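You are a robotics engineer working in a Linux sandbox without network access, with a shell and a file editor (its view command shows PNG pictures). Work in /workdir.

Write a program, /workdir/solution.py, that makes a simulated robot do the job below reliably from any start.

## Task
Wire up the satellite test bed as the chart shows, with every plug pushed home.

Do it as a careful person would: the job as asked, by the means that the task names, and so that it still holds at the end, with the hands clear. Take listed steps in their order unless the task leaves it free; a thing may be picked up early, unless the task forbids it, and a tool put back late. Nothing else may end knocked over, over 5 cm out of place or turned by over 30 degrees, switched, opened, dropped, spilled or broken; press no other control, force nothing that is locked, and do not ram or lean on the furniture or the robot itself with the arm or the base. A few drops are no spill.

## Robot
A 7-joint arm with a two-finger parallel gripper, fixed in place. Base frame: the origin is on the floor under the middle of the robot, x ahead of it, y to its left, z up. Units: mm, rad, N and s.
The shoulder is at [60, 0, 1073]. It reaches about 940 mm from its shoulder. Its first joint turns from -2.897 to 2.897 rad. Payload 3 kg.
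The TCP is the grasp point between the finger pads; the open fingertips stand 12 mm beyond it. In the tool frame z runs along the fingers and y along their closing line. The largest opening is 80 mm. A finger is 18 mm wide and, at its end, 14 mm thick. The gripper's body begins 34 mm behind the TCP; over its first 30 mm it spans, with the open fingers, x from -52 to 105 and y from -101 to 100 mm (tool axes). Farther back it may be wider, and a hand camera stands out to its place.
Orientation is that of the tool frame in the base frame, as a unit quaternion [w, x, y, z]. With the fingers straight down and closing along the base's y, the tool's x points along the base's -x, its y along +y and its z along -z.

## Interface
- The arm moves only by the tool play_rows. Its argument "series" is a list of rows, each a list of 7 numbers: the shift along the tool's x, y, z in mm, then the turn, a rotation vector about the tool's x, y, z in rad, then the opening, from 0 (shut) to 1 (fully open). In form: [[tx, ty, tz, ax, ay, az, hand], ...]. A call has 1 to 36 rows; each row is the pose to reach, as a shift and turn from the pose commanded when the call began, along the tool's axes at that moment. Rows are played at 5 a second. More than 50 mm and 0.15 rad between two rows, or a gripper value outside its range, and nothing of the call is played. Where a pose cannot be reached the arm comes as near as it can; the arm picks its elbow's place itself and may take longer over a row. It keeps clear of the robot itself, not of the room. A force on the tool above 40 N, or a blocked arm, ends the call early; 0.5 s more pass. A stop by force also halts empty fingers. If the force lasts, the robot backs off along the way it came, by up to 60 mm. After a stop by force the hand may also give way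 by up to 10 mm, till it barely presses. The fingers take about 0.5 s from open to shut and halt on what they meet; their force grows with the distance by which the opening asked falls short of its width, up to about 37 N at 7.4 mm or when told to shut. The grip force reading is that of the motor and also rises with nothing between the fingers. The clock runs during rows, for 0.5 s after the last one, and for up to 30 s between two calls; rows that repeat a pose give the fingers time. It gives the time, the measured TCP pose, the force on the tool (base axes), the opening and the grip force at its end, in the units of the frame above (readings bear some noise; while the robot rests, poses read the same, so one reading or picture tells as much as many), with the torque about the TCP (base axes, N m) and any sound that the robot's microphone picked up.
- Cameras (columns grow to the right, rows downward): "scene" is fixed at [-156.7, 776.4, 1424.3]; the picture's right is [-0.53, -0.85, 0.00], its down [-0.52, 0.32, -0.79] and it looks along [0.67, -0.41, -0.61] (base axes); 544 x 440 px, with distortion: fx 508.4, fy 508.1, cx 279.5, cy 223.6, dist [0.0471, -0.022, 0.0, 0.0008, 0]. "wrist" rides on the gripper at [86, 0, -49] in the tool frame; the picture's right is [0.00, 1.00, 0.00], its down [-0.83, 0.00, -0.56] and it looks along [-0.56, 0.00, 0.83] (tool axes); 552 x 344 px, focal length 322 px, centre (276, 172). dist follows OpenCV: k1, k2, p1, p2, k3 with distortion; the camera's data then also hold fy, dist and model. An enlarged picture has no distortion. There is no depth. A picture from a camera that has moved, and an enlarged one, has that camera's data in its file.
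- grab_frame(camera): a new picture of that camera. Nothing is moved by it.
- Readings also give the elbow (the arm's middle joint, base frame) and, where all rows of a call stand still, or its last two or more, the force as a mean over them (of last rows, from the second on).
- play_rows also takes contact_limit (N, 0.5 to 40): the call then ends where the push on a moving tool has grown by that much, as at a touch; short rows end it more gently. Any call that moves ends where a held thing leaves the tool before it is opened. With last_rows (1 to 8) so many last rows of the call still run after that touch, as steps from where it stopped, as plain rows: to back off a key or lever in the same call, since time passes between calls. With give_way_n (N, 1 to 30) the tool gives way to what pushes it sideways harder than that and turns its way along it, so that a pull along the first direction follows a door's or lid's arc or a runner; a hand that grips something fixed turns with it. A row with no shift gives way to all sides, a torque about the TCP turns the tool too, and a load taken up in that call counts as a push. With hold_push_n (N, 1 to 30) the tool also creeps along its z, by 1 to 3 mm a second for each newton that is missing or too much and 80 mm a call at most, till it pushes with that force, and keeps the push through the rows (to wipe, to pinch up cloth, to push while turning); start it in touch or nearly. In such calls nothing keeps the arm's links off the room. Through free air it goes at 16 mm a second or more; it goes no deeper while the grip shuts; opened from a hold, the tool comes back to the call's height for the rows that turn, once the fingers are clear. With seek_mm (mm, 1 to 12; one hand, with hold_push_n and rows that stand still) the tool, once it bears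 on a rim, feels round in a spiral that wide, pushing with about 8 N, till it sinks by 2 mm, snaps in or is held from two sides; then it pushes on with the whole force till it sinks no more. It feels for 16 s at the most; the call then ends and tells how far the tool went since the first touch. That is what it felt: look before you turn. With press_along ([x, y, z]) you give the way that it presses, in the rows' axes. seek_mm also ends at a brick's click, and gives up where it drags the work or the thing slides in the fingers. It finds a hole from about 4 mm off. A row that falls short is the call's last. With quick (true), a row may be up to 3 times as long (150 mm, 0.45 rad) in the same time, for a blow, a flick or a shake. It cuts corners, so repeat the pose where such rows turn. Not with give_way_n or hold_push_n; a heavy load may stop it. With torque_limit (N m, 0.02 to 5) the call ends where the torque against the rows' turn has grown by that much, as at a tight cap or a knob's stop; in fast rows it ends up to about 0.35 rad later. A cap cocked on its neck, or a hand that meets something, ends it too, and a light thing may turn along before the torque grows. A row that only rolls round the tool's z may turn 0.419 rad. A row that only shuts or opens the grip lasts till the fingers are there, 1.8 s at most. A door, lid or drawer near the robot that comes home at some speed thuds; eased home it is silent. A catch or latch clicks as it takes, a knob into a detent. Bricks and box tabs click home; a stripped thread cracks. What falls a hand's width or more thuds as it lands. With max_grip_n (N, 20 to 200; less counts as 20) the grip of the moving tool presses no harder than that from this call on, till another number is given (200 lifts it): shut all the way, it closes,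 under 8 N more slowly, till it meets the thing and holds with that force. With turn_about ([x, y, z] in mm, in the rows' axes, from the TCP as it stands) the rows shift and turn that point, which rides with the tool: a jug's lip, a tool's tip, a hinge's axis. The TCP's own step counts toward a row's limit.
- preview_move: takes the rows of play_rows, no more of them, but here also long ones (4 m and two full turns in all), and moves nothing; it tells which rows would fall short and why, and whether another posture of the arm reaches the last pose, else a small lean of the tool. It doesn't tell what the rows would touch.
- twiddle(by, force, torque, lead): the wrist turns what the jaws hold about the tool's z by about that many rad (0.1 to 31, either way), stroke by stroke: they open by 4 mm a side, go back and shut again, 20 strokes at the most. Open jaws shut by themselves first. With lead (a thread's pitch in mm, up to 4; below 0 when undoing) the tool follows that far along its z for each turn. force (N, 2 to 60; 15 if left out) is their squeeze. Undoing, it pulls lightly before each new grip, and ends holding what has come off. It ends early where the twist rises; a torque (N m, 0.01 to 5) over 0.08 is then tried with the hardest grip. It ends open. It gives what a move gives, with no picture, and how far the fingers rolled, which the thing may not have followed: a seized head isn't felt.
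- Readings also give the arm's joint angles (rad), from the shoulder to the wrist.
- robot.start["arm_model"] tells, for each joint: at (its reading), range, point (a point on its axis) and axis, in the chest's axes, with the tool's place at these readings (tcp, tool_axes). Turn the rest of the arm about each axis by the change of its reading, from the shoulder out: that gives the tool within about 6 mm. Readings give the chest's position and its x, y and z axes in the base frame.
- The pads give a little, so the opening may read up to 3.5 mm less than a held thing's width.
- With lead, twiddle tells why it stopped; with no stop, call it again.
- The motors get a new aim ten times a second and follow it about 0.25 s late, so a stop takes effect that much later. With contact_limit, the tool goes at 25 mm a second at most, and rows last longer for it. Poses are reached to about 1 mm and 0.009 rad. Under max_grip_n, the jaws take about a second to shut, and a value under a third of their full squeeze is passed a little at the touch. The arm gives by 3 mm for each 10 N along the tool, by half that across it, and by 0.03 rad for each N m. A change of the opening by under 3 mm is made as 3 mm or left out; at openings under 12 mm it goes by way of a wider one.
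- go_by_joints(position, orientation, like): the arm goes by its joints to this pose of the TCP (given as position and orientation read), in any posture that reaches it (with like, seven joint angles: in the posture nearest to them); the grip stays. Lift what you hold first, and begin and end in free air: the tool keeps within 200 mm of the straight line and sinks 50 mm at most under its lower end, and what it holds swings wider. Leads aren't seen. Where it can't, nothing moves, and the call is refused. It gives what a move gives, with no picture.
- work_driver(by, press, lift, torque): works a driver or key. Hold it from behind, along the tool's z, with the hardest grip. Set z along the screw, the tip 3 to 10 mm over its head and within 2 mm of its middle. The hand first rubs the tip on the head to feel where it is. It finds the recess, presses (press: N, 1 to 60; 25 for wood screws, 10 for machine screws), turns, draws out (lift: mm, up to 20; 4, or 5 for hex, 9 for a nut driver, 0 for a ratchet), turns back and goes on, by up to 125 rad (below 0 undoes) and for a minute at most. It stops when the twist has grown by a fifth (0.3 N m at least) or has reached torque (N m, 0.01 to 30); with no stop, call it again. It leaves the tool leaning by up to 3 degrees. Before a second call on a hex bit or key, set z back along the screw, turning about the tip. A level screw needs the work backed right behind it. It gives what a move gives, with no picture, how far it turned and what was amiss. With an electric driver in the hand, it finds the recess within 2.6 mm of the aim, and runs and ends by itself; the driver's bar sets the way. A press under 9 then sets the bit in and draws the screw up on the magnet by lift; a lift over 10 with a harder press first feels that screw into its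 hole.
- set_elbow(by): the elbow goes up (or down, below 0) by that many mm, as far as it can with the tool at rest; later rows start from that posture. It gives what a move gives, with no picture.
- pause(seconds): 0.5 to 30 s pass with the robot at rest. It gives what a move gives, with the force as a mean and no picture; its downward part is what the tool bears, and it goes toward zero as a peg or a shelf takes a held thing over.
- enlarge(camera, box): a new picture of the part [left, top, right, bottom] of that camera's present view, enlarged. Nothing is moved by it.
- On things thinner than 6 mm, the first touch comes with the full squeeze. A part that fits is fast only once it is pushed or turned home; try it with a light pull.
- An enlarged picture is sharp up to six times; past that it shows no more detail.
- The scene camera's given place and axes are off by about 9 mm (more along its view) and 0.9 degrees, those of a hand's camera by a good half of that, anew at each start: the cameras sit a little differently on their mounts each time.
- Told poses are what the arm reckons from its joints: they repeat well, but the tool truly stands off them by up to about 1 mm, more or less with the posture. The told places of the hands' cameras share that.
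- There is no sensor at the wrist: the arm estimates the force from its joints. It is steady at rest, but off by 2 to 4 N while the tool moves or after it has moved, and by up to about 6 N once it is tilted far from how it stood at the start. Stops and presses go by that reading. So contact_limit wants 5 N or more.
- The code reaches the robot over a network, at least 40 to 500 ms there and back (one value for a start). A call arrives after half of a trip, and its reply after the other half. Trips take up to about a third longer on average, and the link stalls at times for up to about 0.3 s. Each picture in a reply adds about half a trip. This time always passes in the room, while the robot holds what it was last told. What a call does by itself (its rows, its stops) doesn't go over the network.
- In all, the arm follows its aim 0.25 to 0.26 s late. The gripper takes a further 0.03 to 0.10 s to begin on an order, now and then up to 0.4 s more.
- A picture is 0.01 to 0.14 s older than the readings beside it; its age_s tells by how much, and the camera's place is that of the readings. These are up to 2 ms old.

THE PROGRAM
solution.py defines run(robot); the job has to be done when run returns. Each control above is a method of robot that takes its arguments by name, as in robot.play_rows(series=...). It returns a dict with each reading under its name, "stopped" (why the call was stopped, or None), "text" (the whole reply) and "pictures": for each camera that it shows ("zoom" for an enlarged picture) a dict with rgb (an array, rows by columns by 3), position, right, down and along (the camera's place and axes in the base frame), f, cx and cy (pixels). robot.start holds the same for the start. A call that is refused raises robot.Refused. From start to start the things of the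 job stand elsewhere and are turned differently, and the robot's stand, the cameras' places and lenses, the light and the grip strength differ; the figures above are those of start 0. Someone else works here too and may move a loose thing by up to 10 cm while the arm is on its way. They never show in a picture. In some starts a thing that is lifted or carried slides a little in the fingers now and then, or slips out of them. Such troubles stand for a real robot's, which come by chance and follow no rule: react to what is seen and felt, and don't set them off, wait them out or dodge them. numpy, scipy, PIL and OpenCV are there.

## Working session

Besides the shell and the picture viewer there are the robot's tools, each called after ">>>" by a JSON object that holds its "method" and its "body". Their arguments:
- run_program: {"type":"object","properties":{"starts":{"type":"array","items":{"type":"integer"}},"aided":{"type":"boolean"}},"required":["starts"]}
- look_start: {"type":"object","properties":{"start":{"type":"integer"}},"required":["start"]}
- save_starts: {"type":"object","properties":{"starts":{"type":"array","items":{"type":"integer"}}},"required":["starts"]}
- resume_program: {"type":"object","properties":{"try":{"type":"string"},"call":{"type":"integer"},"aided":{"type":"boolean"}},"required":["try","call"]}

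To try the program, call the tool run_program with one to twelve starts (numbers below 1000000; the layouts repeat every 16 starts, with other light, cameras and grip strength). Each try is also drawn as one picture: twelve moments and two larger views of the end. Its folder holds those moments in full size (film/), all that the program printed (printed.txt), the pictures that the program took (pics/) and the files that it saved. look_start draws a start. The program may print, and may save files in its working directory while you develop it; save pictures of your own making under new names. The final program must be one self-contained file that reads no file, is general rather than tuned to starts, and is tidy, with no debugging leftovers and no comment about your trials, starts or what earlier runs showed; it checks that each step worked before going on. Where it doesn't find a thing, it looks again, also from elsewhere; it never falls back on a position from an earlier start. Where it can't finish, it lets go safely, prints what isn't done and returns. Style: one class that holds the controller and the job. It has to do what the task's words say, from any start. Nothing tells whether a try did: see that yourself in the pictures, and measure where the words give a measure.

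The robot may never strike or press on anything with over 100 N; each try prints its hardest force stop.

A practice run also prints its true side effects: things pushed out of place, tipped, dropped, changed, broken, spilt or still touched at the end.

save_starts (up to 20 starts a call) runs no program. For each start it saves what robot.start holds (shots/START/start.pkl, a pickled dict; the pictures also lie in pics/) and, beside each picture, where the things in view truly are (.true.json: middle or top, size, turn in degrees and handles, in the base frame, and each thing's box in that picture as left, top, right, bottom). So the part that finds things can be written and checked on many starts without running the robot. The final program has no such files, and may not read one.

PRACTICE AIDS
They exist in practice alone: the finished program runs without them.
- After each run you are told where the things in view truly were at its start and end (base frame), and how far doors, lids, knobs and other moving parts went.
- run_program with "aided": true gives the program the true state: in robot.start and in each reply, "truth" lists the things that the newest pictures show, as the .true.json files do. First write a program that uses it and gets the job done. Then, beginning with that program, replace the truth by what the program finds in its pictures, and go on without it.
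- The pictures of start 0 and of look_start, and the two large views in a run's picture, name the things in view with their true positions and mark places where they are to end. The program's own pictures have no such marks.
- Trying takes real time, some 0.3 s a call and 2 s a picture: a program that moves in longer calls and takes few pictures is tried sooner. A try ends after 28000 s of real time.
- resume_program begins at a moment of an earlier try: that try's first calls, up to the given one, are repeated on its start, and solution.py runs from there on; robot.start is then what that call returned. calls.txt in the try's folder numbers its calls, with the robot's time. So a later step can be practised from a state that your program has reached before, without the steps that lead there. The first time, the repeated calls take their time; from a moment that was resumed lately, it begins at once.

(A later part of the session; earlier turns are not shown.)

```bash
cd /workdir; python lg.py runs/011_* | sed -E 's/B\[[^]]*\] ?//g' | cut -c1-420
```

```text
runs/011_start16
 bed [608.7 400.8 739.8 0.8] [4.7 -2.3 4. -8. -3.1 12.2] [98.6 102.1 99.2]
1: >1 y(-138,148,6.9|8) 0 g0.0  P [-6.4 0. -0.4] [-1.3 0.2 -0.2]F-15,-2,-2 SNAP[2.9 0.2 -0.3]F-17,-1,-2 [2.8 0.1 -0.2]F-3,1,-5 o-0.57
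2: >2 b(-71,32,7.4|16) 0 g0.0  ! move to [-23.7 212.6 35.6] at [-27.5 213. 36.1] {step: 1.2, guard: 7} stopped in row 5: guardo heard None F [1.0, -2.5, 1.0] gap 23.0 P [-8.8 0.4 0.6] [-5.2 0.2 0.5]F-13,-0,1 SNAP[-0.1 0.2 0.6]F-14,-0,-3 [-0.1 0.1 0.6]F-4,2,-5 o-0.19
3: >5 r(-130,-153,7.3|-22) 103 g0.0  ! move to [-23.1 27.3 35.8] at [-24.8 27.8 36.2] {step: 1.2, guard: 7} stopped in row 8: guardo heard None F [-0.9, -2.3, 0.1] gap 12.6 P [-6.7 0.2 0.3] [-2.9 0.3 0.2]F-11,1,-0 SNAP[-0.2 0.1 0.]F-26,2,2 [-0.2 0.1 0.]F-3,0,-2 o-0.31
4: >11 b(-52,-345,7.5|-13) 3 g0.1 tilt=0.1  ! move to [-23.5 -337.3 36.9] at [-25.4 -337.6 37.1] {step: 1.2, guard: 7} stopped in row 7: guardo heard None F [-1.1, -1.5, -0.3] gap 23.0 P [-6.8 -0.2 0.6] [-1.7 -0.1 0.7]F-11,4,1 SNAP[0.2 -0.1 0.4]F-26,6,2 [0.2 -0.1 0.4]F-3,-1,-2 o-0.69
5: >6 r(-60,-59,7.3|-22) 4 g0.0  ! move to [-23.2 -22.3 35.8] at [-25.5 -22.1 36.] {step: 1.2, guard: 7} stopped in row 8: guardo heard None F [-1.2, -0.9, 0.6] gap 13.0 P [-7.3 0.2 0.2] [-4.8 -0.1 -0.1]F-17,2,1 SNAP[-1.1 0. 0.1]F-19,2,0 [-1.1 0.1 0.1]F-5,0,-2 o0.46
6: >10 r(-52,-116,7.2|-20) 12 g0.1 tilt=0.1  P [-5.8 0.1 0.] SNAP[0.2 -0.1 0.1]F-10,1,-1 [0.2 -0.1 0.1]F-4,-0,-2 o-0.83
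7: >7 b(-85,96,7.0|-28) 45 g0.0  P [-6.9 -0.1 -0.1] SNAP[-0.4 0.2 -0.1]F-11,0,-1 [-0.3 0.1 -0.1]F-5,-1,-1 o0.56
8: >8 r(-85,-265,7.0|-76) 148 g5.8, MAKESHIFT, along=11 opening=33.1 ! TOW cost 4.7 [-103. -205.3 12.9] [-14.4 47.9 0.]
9: >8 r(-93,-214,7.0|-70) 73 g0.5  P [-5.9 0.3 0.2] [-1.4 0.1 0.3]F-13,3,0 SNAP[0.8 -0. -0.2]F-25,4,2 [0.8 0. -0.2]F-7,2,-0 o-0.80
10: >3 r(-158,364,7.1|32) 0 g0.0  ! move to [-23.4 162.2 35.4] at [-25. 162.7 35.8] {step: 1.2, guard: 7} stopped in row 8: guardo heard None F [-2.6, -1.4, -0.1] gap 12.6 P [-6.6 0.1 0.1] [-2.8 0. -0.2]F-14,-1,1 SNAP[-0.4 0. -0.1]F-23,-1,0 [-0.4 0. -0.1]F-4,0,-2 o-0.42
11: >4 r(-115,299,7.2|37) 100 g0.5  ! move to [-22.2 78.1 39.3] at [-23.5 77.7 39.] {step: 1.2, guard: 7} stopped in row 8: guardo heard None F [-2.1, -1.9, -0.8] gap 12.6 P [-6.3 -0. -0.1] [-2.6 -0. -0.1]F-13,1,1 SNAP[0.1 0. -0.2]F-20,0,0 [0.1 -0. -0.2]F-4,-0,-1 o-0.57
12: >9 b(-65,-403,7.2|-13,1.8,-0.6) 5 g0.1 tilt=0.1  P [-6.8 -0.3 -0.6] SNAP[-0.9 -0.1 -0.7]F-9,0,-1 [-0.2 -0.2 -0.7]F-1,-1,-4 o-0.41
13: >0 y(-81,281,7.5|21) 111 g0.0  ! move to [-22.6 337.2 35.4] at [-24.5 337.5 35.8] {step: 1.2, guard: 7} stopped in row 11: guard heard None F [-1.9, -0.8, 0.2] gap 12.6 P [-6.9 -0.2 0.1] [-2.8 -0.1 0.1]F-13,-2,2 [1.1 -0.2 0.1]F-18,-3,1 SNAP[2.8 -0.2 0.]F-26,-3,1 [2.8 -0.3 0.1]F-6,1,-2 o-0.63
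14: o-0.53 o-0.44 o-0.71 o-0.81 o-0.43 o-0.37 o0.64 o0.41 o-0.54 o-0.31 o-0.50 o-0.50 END cycles 14 real 904 [[3, 4], [5, 8], [6, 10], [2, 7], [9, 11], [0, 1]]
runs/011_start21
 bed [503.6 577.5 739.8 0.8] [1.1 -0. 0.2 -0.7 3.8 -6.7] [101. 101.4 97.6]
1: >10 r(-41,-209,7.1|-6) 0 g0.0  P [-5.9 0.3 0.2] SNAP[-0.2 0.4 0.2]F-8,1,-0 [-0.3 0.4 0.2]F-4,1,-0 o-0.28
2: >9 b(-49,70,7.1|-13) 0 g0.0  ! move to [-23.1 -207.2 35.8] at [-27.3 -207.1 35.6] {step: 1.2, guard: 7} stopped in row 5: guardo heard None F [0.8, 0.0, -0.8] gap 23.2 P [-9.3 0.5 -0.1] [-5.1 0.3 0.]F-10,0,3 SNAP[-0.4 0.3 0.]F-18,0,1 [-0.4 0.4 0.1]F-2,-2,-3 o-0.15
3: >1 y(-105,144,6.8|-26) 0 g0.1 tilt=0.1  ! move to [-23.1 262.2 37.7] at [-24.4 262.7 37.5] {step: 1.2, guard: 7} stopped in row 11: guard heard None F [-0.1, -0.1, -0.8] gap 12.5 P [-6.3 0.1 0.1] [-2.7 0.5 -0.2]F-16,-0,0 SNAP[0.2 0.5 -0.3]F-19,-0,0 [0.2 0.5 -0.2]F-3,3,-3 o-0.07
4: >4 r(-44,-111,7.0|5) 42 g0.0  P [-7.1 0.1 -0.2] [-2.6 0.1 -0.2]F-15,-2,2 SNAP[-0.2 0.3 -0.4]F-24,-2,1 [-0.2 0.3 -0.4]F-3,1,-2 o-0.15
5: >3 r(-27,-39,7.2|-5) 566 g0.1 tilt=0.1  ! move to [-23.4 162.4 37.6] at [-24.2 162.6 37.2] {step: 1.2, guard: 7} stopped in row 8: guardo heard None F [-0.8, -0.4, -1.1] gap 12.7 P [-5.8 0.1 -0.2] [-1.6 0.2 -0.2]F-11,0,0 SNAP[0.1 0.2 -0.7]F-27,-2,3 [0.1 0.2 -0.7]F-4,2,-1 o-0.09
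6: >11 b(-68,-21,7.3|30) 1 g0.0  ! move to [-23. -337.6 35.1] at [-24.9 -338. 35.5] {step: 1.2, guard: 7} stopped in row 7: guardo heard None F [0.0, 0.2, 0.7] gap 23.2 P [-6.9 -0.5 0.2] [-4.1 0.1 0.1]F-14,2,2 SNAP[-0.2 0. 0.3]F-18,1,1 [-0.1 -0. 0.4]F-6,-1,-2 o-0.01
7: views 1 doubt [4, 5, 2, 60, 2, 3] minscore 1.48 >6 r(-32,-154,7.0|19) 0 g0.6 tilt=0.1  P [-6.4 0.3 -0.2] SNAP[-0.6 0.4 -0.]F-11,0,0 [-0.6 0.4 0.]F-5,2,-1 o0.17
8: >5 r(-64,382,7.0|-17) 3 g0.3 tilt=0.28  P [-6.3 0.1 -0.4] SNAP[-0.6 0.3 -0.3]F-8,0,-1 [-0.6 0.3 -0.3]F-3,1,-3 o0.35
9: views 1 doubt [4, 2, 3, 60, 2, 5] minscore 1.48 >8 r(-77,293,7.0|41) 114 g0.2 tilt=0.2  P [-7.6 -0. -0.3] [-2.2 0.1 -0.1]F-15,0,1 SNAP[-0.2 -0. -0.2]F-25,1,3 [-0.3 -0.1 -0.2]F-5,-1,1 o-0.25
10: views 1 doubt [4, 40, 3, 60, 2, 3] minscore 1.49 >7 b(-147,-383,7.0|2) 0 g0.0  ! move to [-23.2 -107.3 35.9] at [-24.8 -107.3 36.4] {step: 1.2, guard: 7} stopped in row 8: guardo heard None F [0.1, -0.2, -0.4] gap 23.2 P [-6.5 0.2 0.1] [-1.8 0. 0.]F-9,-0,-1 SNAP[-0.2 0.4 0.2]F-30,-0,4 [-0.1 0.4 0.3]F-3,-1,-2 o-0.26
11: views 1 doubt [4, 41, 4, 12, 60, 3] minscore 1.52 >0 y(-72,202,6.8|-50) 178 g2.1 tilt=0.28  P [-6.4 0.4 -0.2] [-1.6 0.5 -0.2]F-13,-2,1 SNAP[1.1 0.6 -0.7]F-23,-4,1 [1.1 0.7 -0.6]F-3,2,-1 o-0.08
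12: views 1 doubt [4, 41, 4, 12, 5, 8] minscore 1.52 >2 b(-146,-318,7.1|-28) 143 g1.1 entry=22  ! FAILED close_on gap 32.5
13: views 1 doubt [4, 41, 4, 7, 60, 8] minscore 1.51 >2 b(-170,-293,15.7|-79,-8.7,10.9) 144 g1.0 entry=12  ! put_down [-144.1 -193.3 180.3]
14: views 2 doubt [4, 41, 8, 10, 60, 8] minscore 1.27 >2 None False
15: views 2 doubt [4, 8, 8, 10, 60, 8] minscore 1.25 >2 None False
16: views 2 doubt [4, 7, 8, 10, 60, 8] minscore 1.26 >2 None False
17: views 2 doubt [4, 41, 8, 11, 5, 8] minscore 1.27 >2 None False
18: views 2 doubt [4, 41, 8, 10, 5, 8] minscore 1.25 >2 None False
19: views 2 doubt [4, 41, 8, 10, 5, 8] minscore 1.26 >2 None False
20: views 2 doubt [4, 41, 8, 10, 5, 8] minscore 1.27 >2 None False
21: views 2 doubt [4, 41, 8, 11, 60, 8] minscore 1.02 >2 None False
22: views 2 doubt [4, 41, 8, 10, 5, 8] minscore 1.25 >2 None False
23: views 2 doubt [4, 41, 8, 10, 5, 8] minscore 1.27 >2 None False
24: views 2 doubt [4, 8, 8, 10, 60, 8] minscore 1.24 >2 None False
25: views 2 doubt [4, 7, 8, 10, 60, 8] minscore 1.12 >2 None False
26: views 2 doubt [4, 8, 8, 10, 5, 8] minscore 1.25 >2 None False
27: views 2 doubt [4, 41, 8, 11, 5, 8] minscore 1.25 >2 None False
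28: views 2 doubt [4, 8, 8, 10, 5, 8] minscore 1.26 >2 None False
29: views 2 doubt [4, 41, 8, 10, 60, 8] minscore 1.12 >2 None False
30: views 2 doubt [4, 41, 8, 10, 60, 8] minscore 1.27 >2 None False
31: views 2 doubt [4, 7, 8, 10, 5, 8] minscore 1.26 >2 None False
32: views 2 doubt [4, 41, 8, 10, 5, 8] minscore 1.25 >2 None False
33: views 2 doubt [4, 41, 8, 10, 5, 8] minscore 1.25 >2 None False
34: views 2 doubt [4, 42, 8, 10, 5, 8] minscore 1.27 >2 None False
35: views 2 doubt [4, 8, 8, 10, 5, 8] minscore 1.24 >2 None False
36: views 2 doubt [4, 41, 8, 10, 5, 8] minscore 1.24 >2 None False
37: views 2 doubt [4, 7, 8, 10, 5, 8] minscore 1.25 >2 None False
38: views 2 doubt [4, 41, 8, 10, 5, 8] minscore 1.25 >2 None False
39: views 2 doubt [5, 41, 8, 10, 60, 8] minscore 1.24 >2 None False
40: views 2 doubt [4, 7, 8, 10, 5, 8] minscore 1.26 >2 None False
41: views 2 doubt [4, 7, 8, 11, 60, 8] minscore 1.12 >2 None False
42: views 2 doubt [4, 41, 8, 10, 5, 8] minscore 1.26 >2 None False
43: views 2 doubt [4, 41, 8, 10, 60, 8] minscore 1.16 >2 None False
44: views 2 doubt [4, 7, 8, 11, 60, 8] minscore 1.25 >2 None False
45: views 2 doubt [4, 41, 8, 10, 5, 8] minscore 1.24 >2 None False
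46: views 2 doubt [4, 7, 8, 10, 60, 8] minscore 1.10 >2 None False
47: views 2 doubt [4, 8, 8, 10, 5, 8] minscore 1.27 >2 None False
48: views 2 doubt [4, 7, 8, 11, 6, 8] minscore 1.26 >2 None False
49: views 2 doubt [4, 8, 8, 11, 60, 8] minscore 1.27 >2 None False
50: views 2 doubt [4, 7, 8, 10, 60, 8] minscore 1.25 >2 None False END cycles 50 real 1506 [[3, 4], [5, 8], [6, 10], [7, None], [9, 11], [0, 1]]
runs/011_start23
 bed [539.4 542.4 739.6 0.8] [3.4 1.7 -8.2 -1.9 6.8 10.8] [100.9 100.3 98.7]
1: >8 r(-53,-119,6.8|28) 0 g0.3 tilt=0.35  P [-6.2 -0.1 0.1] SNAP[-1.4 0. -0.]F-11,1,0 [-1.3 0.1 -0.]F-3,-0,-0 o0.84 P [-39.8 -157.8 38.6] [-38.5 -157.8 38.5]F-27,3,5 [-38.5 -157.7 38.6]F-30,3,4 [-38.2 -157.4 39.1]F-31,1,5 [-38.2 -157.4 39.1]F-30,1,3 [-38.6 -157.4 39.]F-4,-1,-1 ! press_home [-40. -156.5 109.9] o-0.08
2: >2 b(-29,189,6.8|-11,1.5,2.6) 45 g0.3 tilt=0.28  P [-6.9 0.7 -1.] [-6.3 0.7 -1.]F-26,-3,3 [-6.3 0.7 -0.9]F-33,-4,3 [-6.2 0.7 -0.9]F-31,-3,2 [-6.2 0.7 -1.]F-29,-1,2 [-6.1 0.7 -0.8]F-6,2,-2 ! move to [-25.9 212.2 40.8] at [-30. 212.8 40.8] {step: 1.2, guard: 7} stopped in row 7: guardo heard None F [-1.1, 0.0, 1.1] gap 23.1 P [-9.1 0.3 1.3] [-9.1 0.3 1.3]F-24,-3,4 [-8.9 0.6 1.1]F-31,-2,2 [-2.4 0.7 0.]F-9,-0,-3 SNAP[
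3: >5 r(-81,-66,7.1|28) 0 g0.0  ! move to [-23. 27.6 35.6] at [-24.5 27.7 36.1] {step: 1.2, guard: 7} stopped in row 8: guardo heard None F [0.6, 0.8, 1.1] gap 12.5 P [-6.5 0.2 0.1] [-4.9 0.3 -0.]F-18,2,4 SNAP[-1. 0.1 0.1]F-17,1,1 [-1. 0.1 -0.]F-5,1,-1 o0.44
4: >9 b(-67,-235,7.2|1,1.9,-0.2) 15 g0.0  ! move to [-22.6 -208. 36.6] at [-24.5 -207.8 36.6] {step: 1.2, guard: 7} stopped in row 7: guardo heard None F [0.4, -0.2, 1.3] gap 23.1 P [-6.9 -0.3 0.2] [-2.1 -0.1 0.2]F-10,1,-1 SNAP[-0.3 -0.1 -0.3]F-28,3,3 [-0.2 -0.1 -0.3]F-3,1,-2 o0.12
5: >11 b(-66,-295,6.9|1) 0 g0.0  ! move to [-22.6 -337.3 36.6] at [-27.2 -337.4 36.3] {step: 1.2, guard: 7} stopped in row 5: guardo heard None F [-0.6, -0.4, 1.6] gap 23.1 P [-9.5 -0. -0.1] [-4.5 -0.1 -0.2]F-11,2,2 SNAP[-0.3 0.1 -0.3]F-16,2,1 [-0.4 0.1 -0.2]F-2,-1,-3 o0.12
6: >10 r(-131,-232,6.8|30) 95 g0.3 tilt=0.1 along=-3  ! move to [-26.2 -287.3 37.9] at [-27.7 -287.4 37.6] {step: 1.2, guard: 7} stopped in row 9: guardo heard None F [0.8, 0.4, 0.8] gap 12.5 P [-6.5 0.1 -0.2] [-4.7 -0.3 -0.3]F-16,4,1 SNAP[-0.6 -0.2 -0.5]F-20,4,-0 [-0.6 -0.1 -0.4]F-3,-0,-4 o0.09
7: >6 r(-159,-120,6.8|45) 95 g0.0  ! move to [-22.7 -22.4 35.3] at [-30. -22.4 35.6] {step: 1.2, guard: 7} stopped in row 6: guardo heard None F [0.4, 2.3, -0.3] gap 12.5 ! move to [-22.7 -22.5 37.4] at [-31.3 -22.4 37.8] {step: 1.2, guard: 7} stopped in row 6: guardo heard None F [0.3, 1.7, 1.4] gap 12.8 ! move to [-22.7 -22.6 34.9] at [-31.6 -22.5 33.9] {step: 1.2, guard: 7} stopped in row 4: guardo heard None F [0
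8: >6 r(-74,-48,7.1|40) 0 g0.3 tilt=0.28  ! move to [-24.8 -22.4 37.3] at [-26.8 -22.5 38.] {step: 1.2, guard: 7} stopped in row 8: guardo heard None F [-0.1, 0.5, 1.3] gap 12.5 P [-7. -0.1 0.3] [-4.6 -0.2 0.2]F-17,-0,2 SNAP[-0.3 -0.1 0.2]F-18,-0,1 [-0.3 -0.2 0.3]F-4,1,-1 o0.08
9: >7 b(-41,131,7.1|-13) 24 g0.0  ! move to [-22.8 -107.4 35.5] at [-24. -107.6 35.8] {step: 1.2, guard: 7} stopped in row 7: guardo heard None F [-0.6, 1.3, -0.4] gap 23.1 P [-6.2 -0.1 0.1] SNAP[-1.1 -0.2 0.1]F-9,1,-0 [-1.1 -0.2 0.]F-5,0,-2 o0.99 P [-39.8 -107.3 39.1] [-38.6 -107.9 39.3]F-25,1,5 [-38.5 -107.9 39.6]F-28,0,4 [-38.5 -107.9 39.6]F-31,1,4 [-38.5 -107.9 39.7]F-31,1,2 [-38.8 -107.6 39.7]F-4,-1,-2 ! press_h
10: >1 y(-175,145,10.2|-8,-6.8,-0.0) 0 g0.0  gap12.3 gap12.3 ! move to [-22.6 262.3 33.9] at [-25.7 262.7 34.] {step: 1.2, guard: 7} stopped in row 11: guard heard None F [1.8, 3.0, -0.7] gap 12.3 P [-8.1 0.1 -0.2] [-4.6 0.2 -0.2]F-13,-4,1 SNAP[-0.5 0.1 -0.2]F-15,-2,-2 [-0.5 0.2 -0.2]F-3,0,-4 o0.95 P [-39.7 263. 39.3] [-39.1 263.7 38.1]F-26,-4,3 [-38.7 263.7 38.4]F-28,-4,3 [-38.6 263.2 39.4]F-31,-4,3 [-38.5 263. 39.6
11: >3 r(-84,373,6.4|-37) 0 g0.0  P [-6.4 0.1 -0.4] SNAP[-1.2 0.4 -0.6]F-14,-1,1 [-1.2 0.3 -0.6]F-3,1,-1 o1.31 P [-40.3 162.4 38.8] [-38.8 162.8 38.3]F-23,-2,3 [-38.7 162.8 38.3]F-28,-1,3 [-38.6 162.6 38.6]F-31,-2,3 [-38.6 162.6 38.7]F-34,-2,3 [-38.9 162.5 38.5]F-5,2,-1 ! press_home [-40.7 161.8 109.8] o0.04
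12: >4 r(-107,294,8.2|59,5.4,-0.0) 131 g0.6 floor=4.6  ! move to [-22.2 77.1 38.7] at [-24.4 77.5 38.7] {step: 1.2, guard: 7} stopped in row 8: guardo heard None F [1.3, -0.3, 1.4] gap 12.5 P [-7.2 -0. -0.4] [-4.7 0.2 -0.4]F-17,-2,2 SNAP[-1.5 0. -0.4]F-17,-1,2 [-1.4 0. -0.3]F-5,-1,-1 o1.05 P [-40.1 77.1 38.3] [-38.8 77.7 37.7]F-22,-1,2 [-38.5 77.8 38.]F-31,-1,4 [-38.3 77.4 38.8]F-32,-2,6 [-38.3 77.4 38.8]F-28,-2,3 [-
13: >0 y(-115,205,6.9|-84) 209 g3.3, MAKESHIFT, opening=28.5 ! put_down [-118.7 205.8 180.5]
14: >0 y(-106,193,7.0|-59) 166 g0.1 tilt=0.1  ! move to [-23.4 337.7 36.9] at [-26.8 337.8 36.9] {step: 1.2, guard: 7} stopped in row 11: guard heard None F [2.2, 1.4, 0.1] gap 12.8 P [-8.3 0.4 0.2] [-4.8 0.3 0.1]F-11,-3,0 SNAP[0.1 0.3 0.]F-17,-3,-0 [0.1 0.4 -0.]F1,2,-3 o1.23 P [-40.5 337.6 37.6] [-39.6 339. 37.2]F-23,-4,1 [-39.3 338.8 37.]F-28,-4,2 [-39.3 338.6 37.4]F-32,-6,2 [-39.3 338. 37.6]F-29,-4,2 [-39.6 337.7 
15: o0.64 o0.23 o0.14 o0.15 o-0.07 o0.72 P [-39.4 28.3 39.] [-38.9 27.9 38.2]F-26,0,4 [-38.4 28. 39.5]F-30,-0,6 [-38.4 28. 39.6]F-29,-0,4 [-38.7 27.9 39.5]F-7,1,-1 ! press_home [-39.9 28.2 109.3] o0.03 o0.08 o0.14 o0.19 o0.11 o0.11 o0.44 END cycles 15 real 1235 [[3, 4], [5, 8], [6, 10], [2, 7], [9, 11], [0, 1]]
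runs/011_start31
 bed [574.4 507.3 740.3 0.8] [-4.8 4. -4.3 5.8 -1. -2.6] [98.4 102.5 99.]
1: END cycles 1 real 37 []
```

```bash
cd /workdir && ls && wc -l src/* && cat src/a_head.py
```

```text
base.py
cal0.pkl
cal2.pkl
cal5.pkl
cal9.pkl
collect.py
core.py
dbg.txt
dev_tail.py
ed.py
ex1.py
ex2.py
ex3.py
ex4.py
ex5.py
ex6.py
kin.py
lg.py
mk.py
mont.py
pics
runs
shots
solution.py
src
start0
t1.py
t2.py
t3.py
t4.py
t5.py
t_chart.py
v
vis.py
  207 src/a_head.py
   53 src/b_chart.py
  172 src/c_leads.py
  195 src/d_plan.py
  144 src/f_ctrl.py
  325 src/g_job.py
 1096 total
"""Wire up the satellite test bed as its chart shows.

The job is done in the bed's frame: its origin lies on the bench under the middle of the row of
sockets, x points into the boxes, y to the left and z up.  A plug's frame has its origin in the
middle of the coloured body and x toward the pin.  Units are mm, rad and N.
"""
import functools
import itertools
from types import SimpleNamespace as Record

import cv2
import numpy as np
from scipy import ndimage
from scipy.optimize import least_squares
from scipy.spatial.transform import Rotation

X, Y, Z = np.eye(3)

# The test bed's front panel, from left to right.
SOCKET_KINDS = "yellow yellow blue red red red red blue red blue red blue".split()
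SOCKET_PITCH = [0, 75, 50, 50, 85, 50, 50, 85, 50, 50, 80, 50]
SOCKETS = np.outer(sum(SOCKET_PITCH) / 2 - np.cumsum(SOCKET_PITCH), Y) + 30 * Z
BOX_HEIGHT = 55.0
ROW_END = 365.0
GOLD_BOX_SPAN = 525.0

# The three kinds of lead: colour, the plug's width, its pin's length and the socket's hole.
KINDS = {
    "red": Record(hue=0, spread=22, saturation=0.40, width=14.0, pin=10.0, hole=(7.0, 7.0), flat=False),
    "blue": Record(hue=222, spread=25, saturation=0.36, width=24.0, pin=9.0, hole=(16.2, 6.4), flat=True),
    "yellow": Record(hue=48, spread=18, saturation=0.48, width=14.0, pin=14.0, hole=(5.0, 5.0), flat=False),
}
BODY = 12.0  # from a plug's origin to either end of its body
BOOT = 20.0  # from there to the end of its boot
COLLAR = 17.8  # and to the front of its collar, where the pin begins
REST = 7.0  # half a plug's height
BOOT_RADIUS = 3.55
CABLE_LENGTH = 403.0

PUSH = 31.0  # N that drive a plug home
ARM_STIFFNESS = 3.0  # N for each mm that the arm is sent on against a stop


# ---------------------------------------------------------------- geometry

def attitude(yaw, pitch=0.0, roll=0.0):
    return Rotation.from_euler("ZYX", [yaw, pitch, roll]).as_matrix()


def facing(yaw, tilt=0.0):
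    """The tool with its fingers down and its camera looking along yaw; tilt swings the fingers forward."""
    return attitude(yaw, -tilt) @ np.diag([-1.0, 1.0, -1.0])


def wrap(angle):
    return (angle + np.pi) % (2 * np.pi) - np.pi


def length(vectors):
    return np.linalg.norm(vectors, axis=-1)


def direction(yaw):
    return np.stack([np.cos(yaw), np.sin(yaw), np.zeros_like(yaw)], -1)


def grid(xs, ys, zs):
    return np.stack(np.meshgrid(xs, ys, zs, indexing="ij"), -1).astype(float)


def pairings(items):
    """All ways to split the items into pairs."""
    if not items:
        yield []
    for k in range(1, len(items)):
        for rest in pairings(items[1:k] + items[k + 1:]):
            yield [(items[0], items[k])] + rest


# ---------------------------------------------------------------- pictures

def view_of(picture, mount=np.zeros(6), bed=np.zeros(4)):
    """A picture with its camera in the frame bed (x, y, z, yaw), set right by its mount (shift, turn)."""
    told = Rotation.from_matrix(np.column_stack([picture[k] for k in ("right", "down", "along")])).as_matrix()
    axes = attitude(bed[3])
    return Record(rgb=np.asarray(picture["rgb"]), size=np.array(np.shape(picture["rgb"])[1::-1]), f=picture["f"],
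                  centre=np.array([picture["cx"], picture["cy"]]) - 0.5,
                  p=(picture["position"] + told @ mount[:3] - bed[:3]) @ axes,
                  R=axes.T @ told @ Rotation.from_rotvec(mount[3:]).as_matrix())


def project(view, points):
    seen = (points - view.p) @ view.R
    return view.centre + view.f * seen[..., :2] / np.maximum(seen[..., 2:], 1.0)


def sample(view, image, points, outside=0.0):
    """The values that a one-channel image of this view has at the given points."""
    pixels = project(view, points)
    return ndimage.map_coordinates(image, [pixels[..., 1], pixels[..., 0]], output=np.float32, order=1, cval=outside)


def colour_cast(rgb):
    rgb = rgb.reshape(-1, 3) + 1.0
    return np.median(rgb / rgb.mean(1, keepdims=True), axis=0)


def to_hsv(rgb, cast):
    return cv2.split(cv2.cvtColor(cv2.GaussianBlur((rgb / cast).astype(np.float32), (0, 0), 0.6), cv2.COLOR_RGB2HSV))


def colour_mask(hsv, name, pale=0.0):
    """How surely each pixel has the colour of a kind of lead (0 to 1)."""
    (hue, saturation, value), kind = hsv, KINDS[name]
    return (np.clip((saturation * value - 14) / 12, 0, 1)
            * np.clip(0.5 + (kind.spread - abs((hue - kind.hue + 180) % 360 - 180)) / 10, 0, 1)
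            * np.clip(0.5 + (saturation + pale - kind.saturation) / 0.2, 0, 1))


def with_masks(view, cast):
    """Add to a view of the bench where it shows each lead's colour, any of them, and black."""
    hsv = to_hsv(view.rgb, cast)
    rows, columns = np.indices(view.rgb.shape[:2])
    rays = np.dstack([columns - view.centre[0], rows - view.centre[1], np.full(rows.shape, view.f)]) @ view.R.T
    on_boxes = rays[..., 0] * view.p[2] > rays[..., 2] * (view.p[0] + 3)
    view.masks = {name: colour_mask(hsv, name, -0.22 * on_boxes * (name == "yellow")) for name in KINDS}
    view.coloured = np.max(list(view.masks.values()), axis=0)
    bench = ndimage.median_filter(hsv[2][::16, ::16], 13)
    brightness = hsv[2] / (cv2.resize(bench, rows.shape[::-1]) + 1)
    view.black = np.clip((0.75 - brightness) / 0.3, 0, 1) * (1 - view.coloured)
    return view


# ---------------------------------------------------------------- the bed

def rough_bed(view):
    """The bed's frame, roughly, from its two gold boxes; None if the view doesn't show them."""
    hue, saturation, value = to_hsv(view.rgb, colour_cast(view.rgb))
    gold = ((hue > 30) & (hue < 58) & (saturation > 0.3) & (value > 40)).astype(np.uint8)
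    gold = ndimage.binary_fill_holes(cv2.morphologyEx(gold, cv2.MORPH_CLOSE, np.ones((7, 7))))
    gold = cv2.morphologyEx(gold.astype(np.uint8), cv2.MORPH_OPEN, np.ones((9, 9)))
    count, _, stats, middles = cv2.connectedComponentsWithStats(gold)
    best, bed = 1800.0, None
    for pair in map(list, itertools.combinations(range(1, count), 2)):
        rays = np.c_[(middles[pair] - view.centre) / view.f, [1, 1]] @ view.R.T
        if rays[:, 2].max() > -0.1:
            continue
        rays /= -rays[:, 2:]
        rays *= GOLD_BOX_SPAN / length(rays[0] - rays[1])
        areas = stats[pair, cv2.CC_STAT_AREA] * (rays @ view.R[:, 2] / view.f) ** 2
        middle = view.p + rays.mean(0)
        if best < areas.min() and areas.max() < 22000 and 400 < length(middle[:2]) < 1100 and 500 < middle[2] < 1000:
            inward = np.cross(Z, rays[0] - rays[1])
            inward *= np.sign(inward @ middle)
            yaw = np.arctan2(inward[1], inward[0])
            best, bed = areas.min(), np.r_[middle + attitude(yaw) @ [-20, 50, -30], yaw]
    return bed


def plate_template(kind):
    """A socket's dark hole in its light plate, at two pixels to the millimetre."""
    y, z = np.meshgrid(np.arange(-101.5, 102) / 8, np.arange(-61.5, 62) / 8)
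    width, height = kind.hole
    hole = (abs(y) < width / 2) & (abs(z) < height / 2) if kind.flat else np.hypot(y, z) < width / 2
    plate = cv2.resize(1 - hole.astype(np.float32), None, fx=0.25, fy=0.25, interpolation=cv2.INTER_AREA)
    return cv2.GaussianBlur(plate, (0, 0), 1.2)


def find_sockets(view):
    """The numbers of the sockets that a view shows, and their pixels."""
    face = grid([0], np.arange(-480, 480, 0.5), np.arange(-60, 120, 0.5))[0].swapaxes(0, 1)
    grey = sample(view, view.rgb.mean(2) + 1, face)
    scores = np.array([np.pad(cv2.matchTemplate(grey, plate_template(kind), cv2.TM_CCOEFF_NORMED), [[15], [25]])
                       for kind in KINDS.values()])
    best = scores.max(0) * (ndimage.minimum_filter(grey, (33, 53), mode="constant") > 0)
    holes, flat = [], []
    for i, j in np.argwhere((best == ndimage.maximum_filter(best, 40)) & (best > 0.8)):
        k = scores[:, i, j].argmax()
        across, upward = ((a - c) / (2 * (a - 2 * b + c)) for a, b, c in
                          (scores[k, i, j - 1:j + 2], scores[k, i - 1:i + 2, j]))
        holes.append(face[i, j] + (across * Y + upward * Z) / 2)
        flat.append(list(KINDS.values())[k].flat)
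    if len(holes) < 3:
        return [], []
    holes = np.array(holes)
    alike = np.equal.outer(flat, [KINDS[name].flat for name in SOCKET_KINDS])
    scale, shift = grid(np.arange(0.75, 1.3, 0.01), np.arange(-120, 120, 2), [0]).reshape(-1, 3).T[:2]
    rows = shift[:, None] + np.outer(scale, SOCKETS[:, 1])
    misses = np.where(alike, abs(holes[:, 1, None] - rows[:, None]), 99.0)
    miss = misses[np.argmax(np.maximum(0, 1 - (misses.min(2) / 12) ** 2).sum(1) - abs(shift) / 400)]
    matched = miss.min(1) < 10
    return miss.argmin(1)[matched], project(view, holes[matched])


def adjust_bed(sightings, mount, bed):
    """The camera's mount and the bed's frame that best explain the sightings, and the error left in pixels."""
    def misfit(x):
        errors = [project(view_of(picture, x[:6], x[6:]), SOCKETS[numbers]) - pixels
                  for picture, numbers, pixels in sightings]
        return np.r_[np.concatenate(errors).ravel(), x[:3] / 25, x[3:6] / 0.04]

    scale = [1, 1, 1, 0.01, 0.01, 0.01, 1, 1, 1, 0.01]
    fit = least_squares(misfit, np.r_[mount, bed], x_scale=scale)
    fit = least_squares(misfit, fit.x, x_scale=scale, loss="soft_l1", f_scale=0.3)
    return fit.x[:6], fit.x[6:], np.mean(abs(fit.fun[:-6]))
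```

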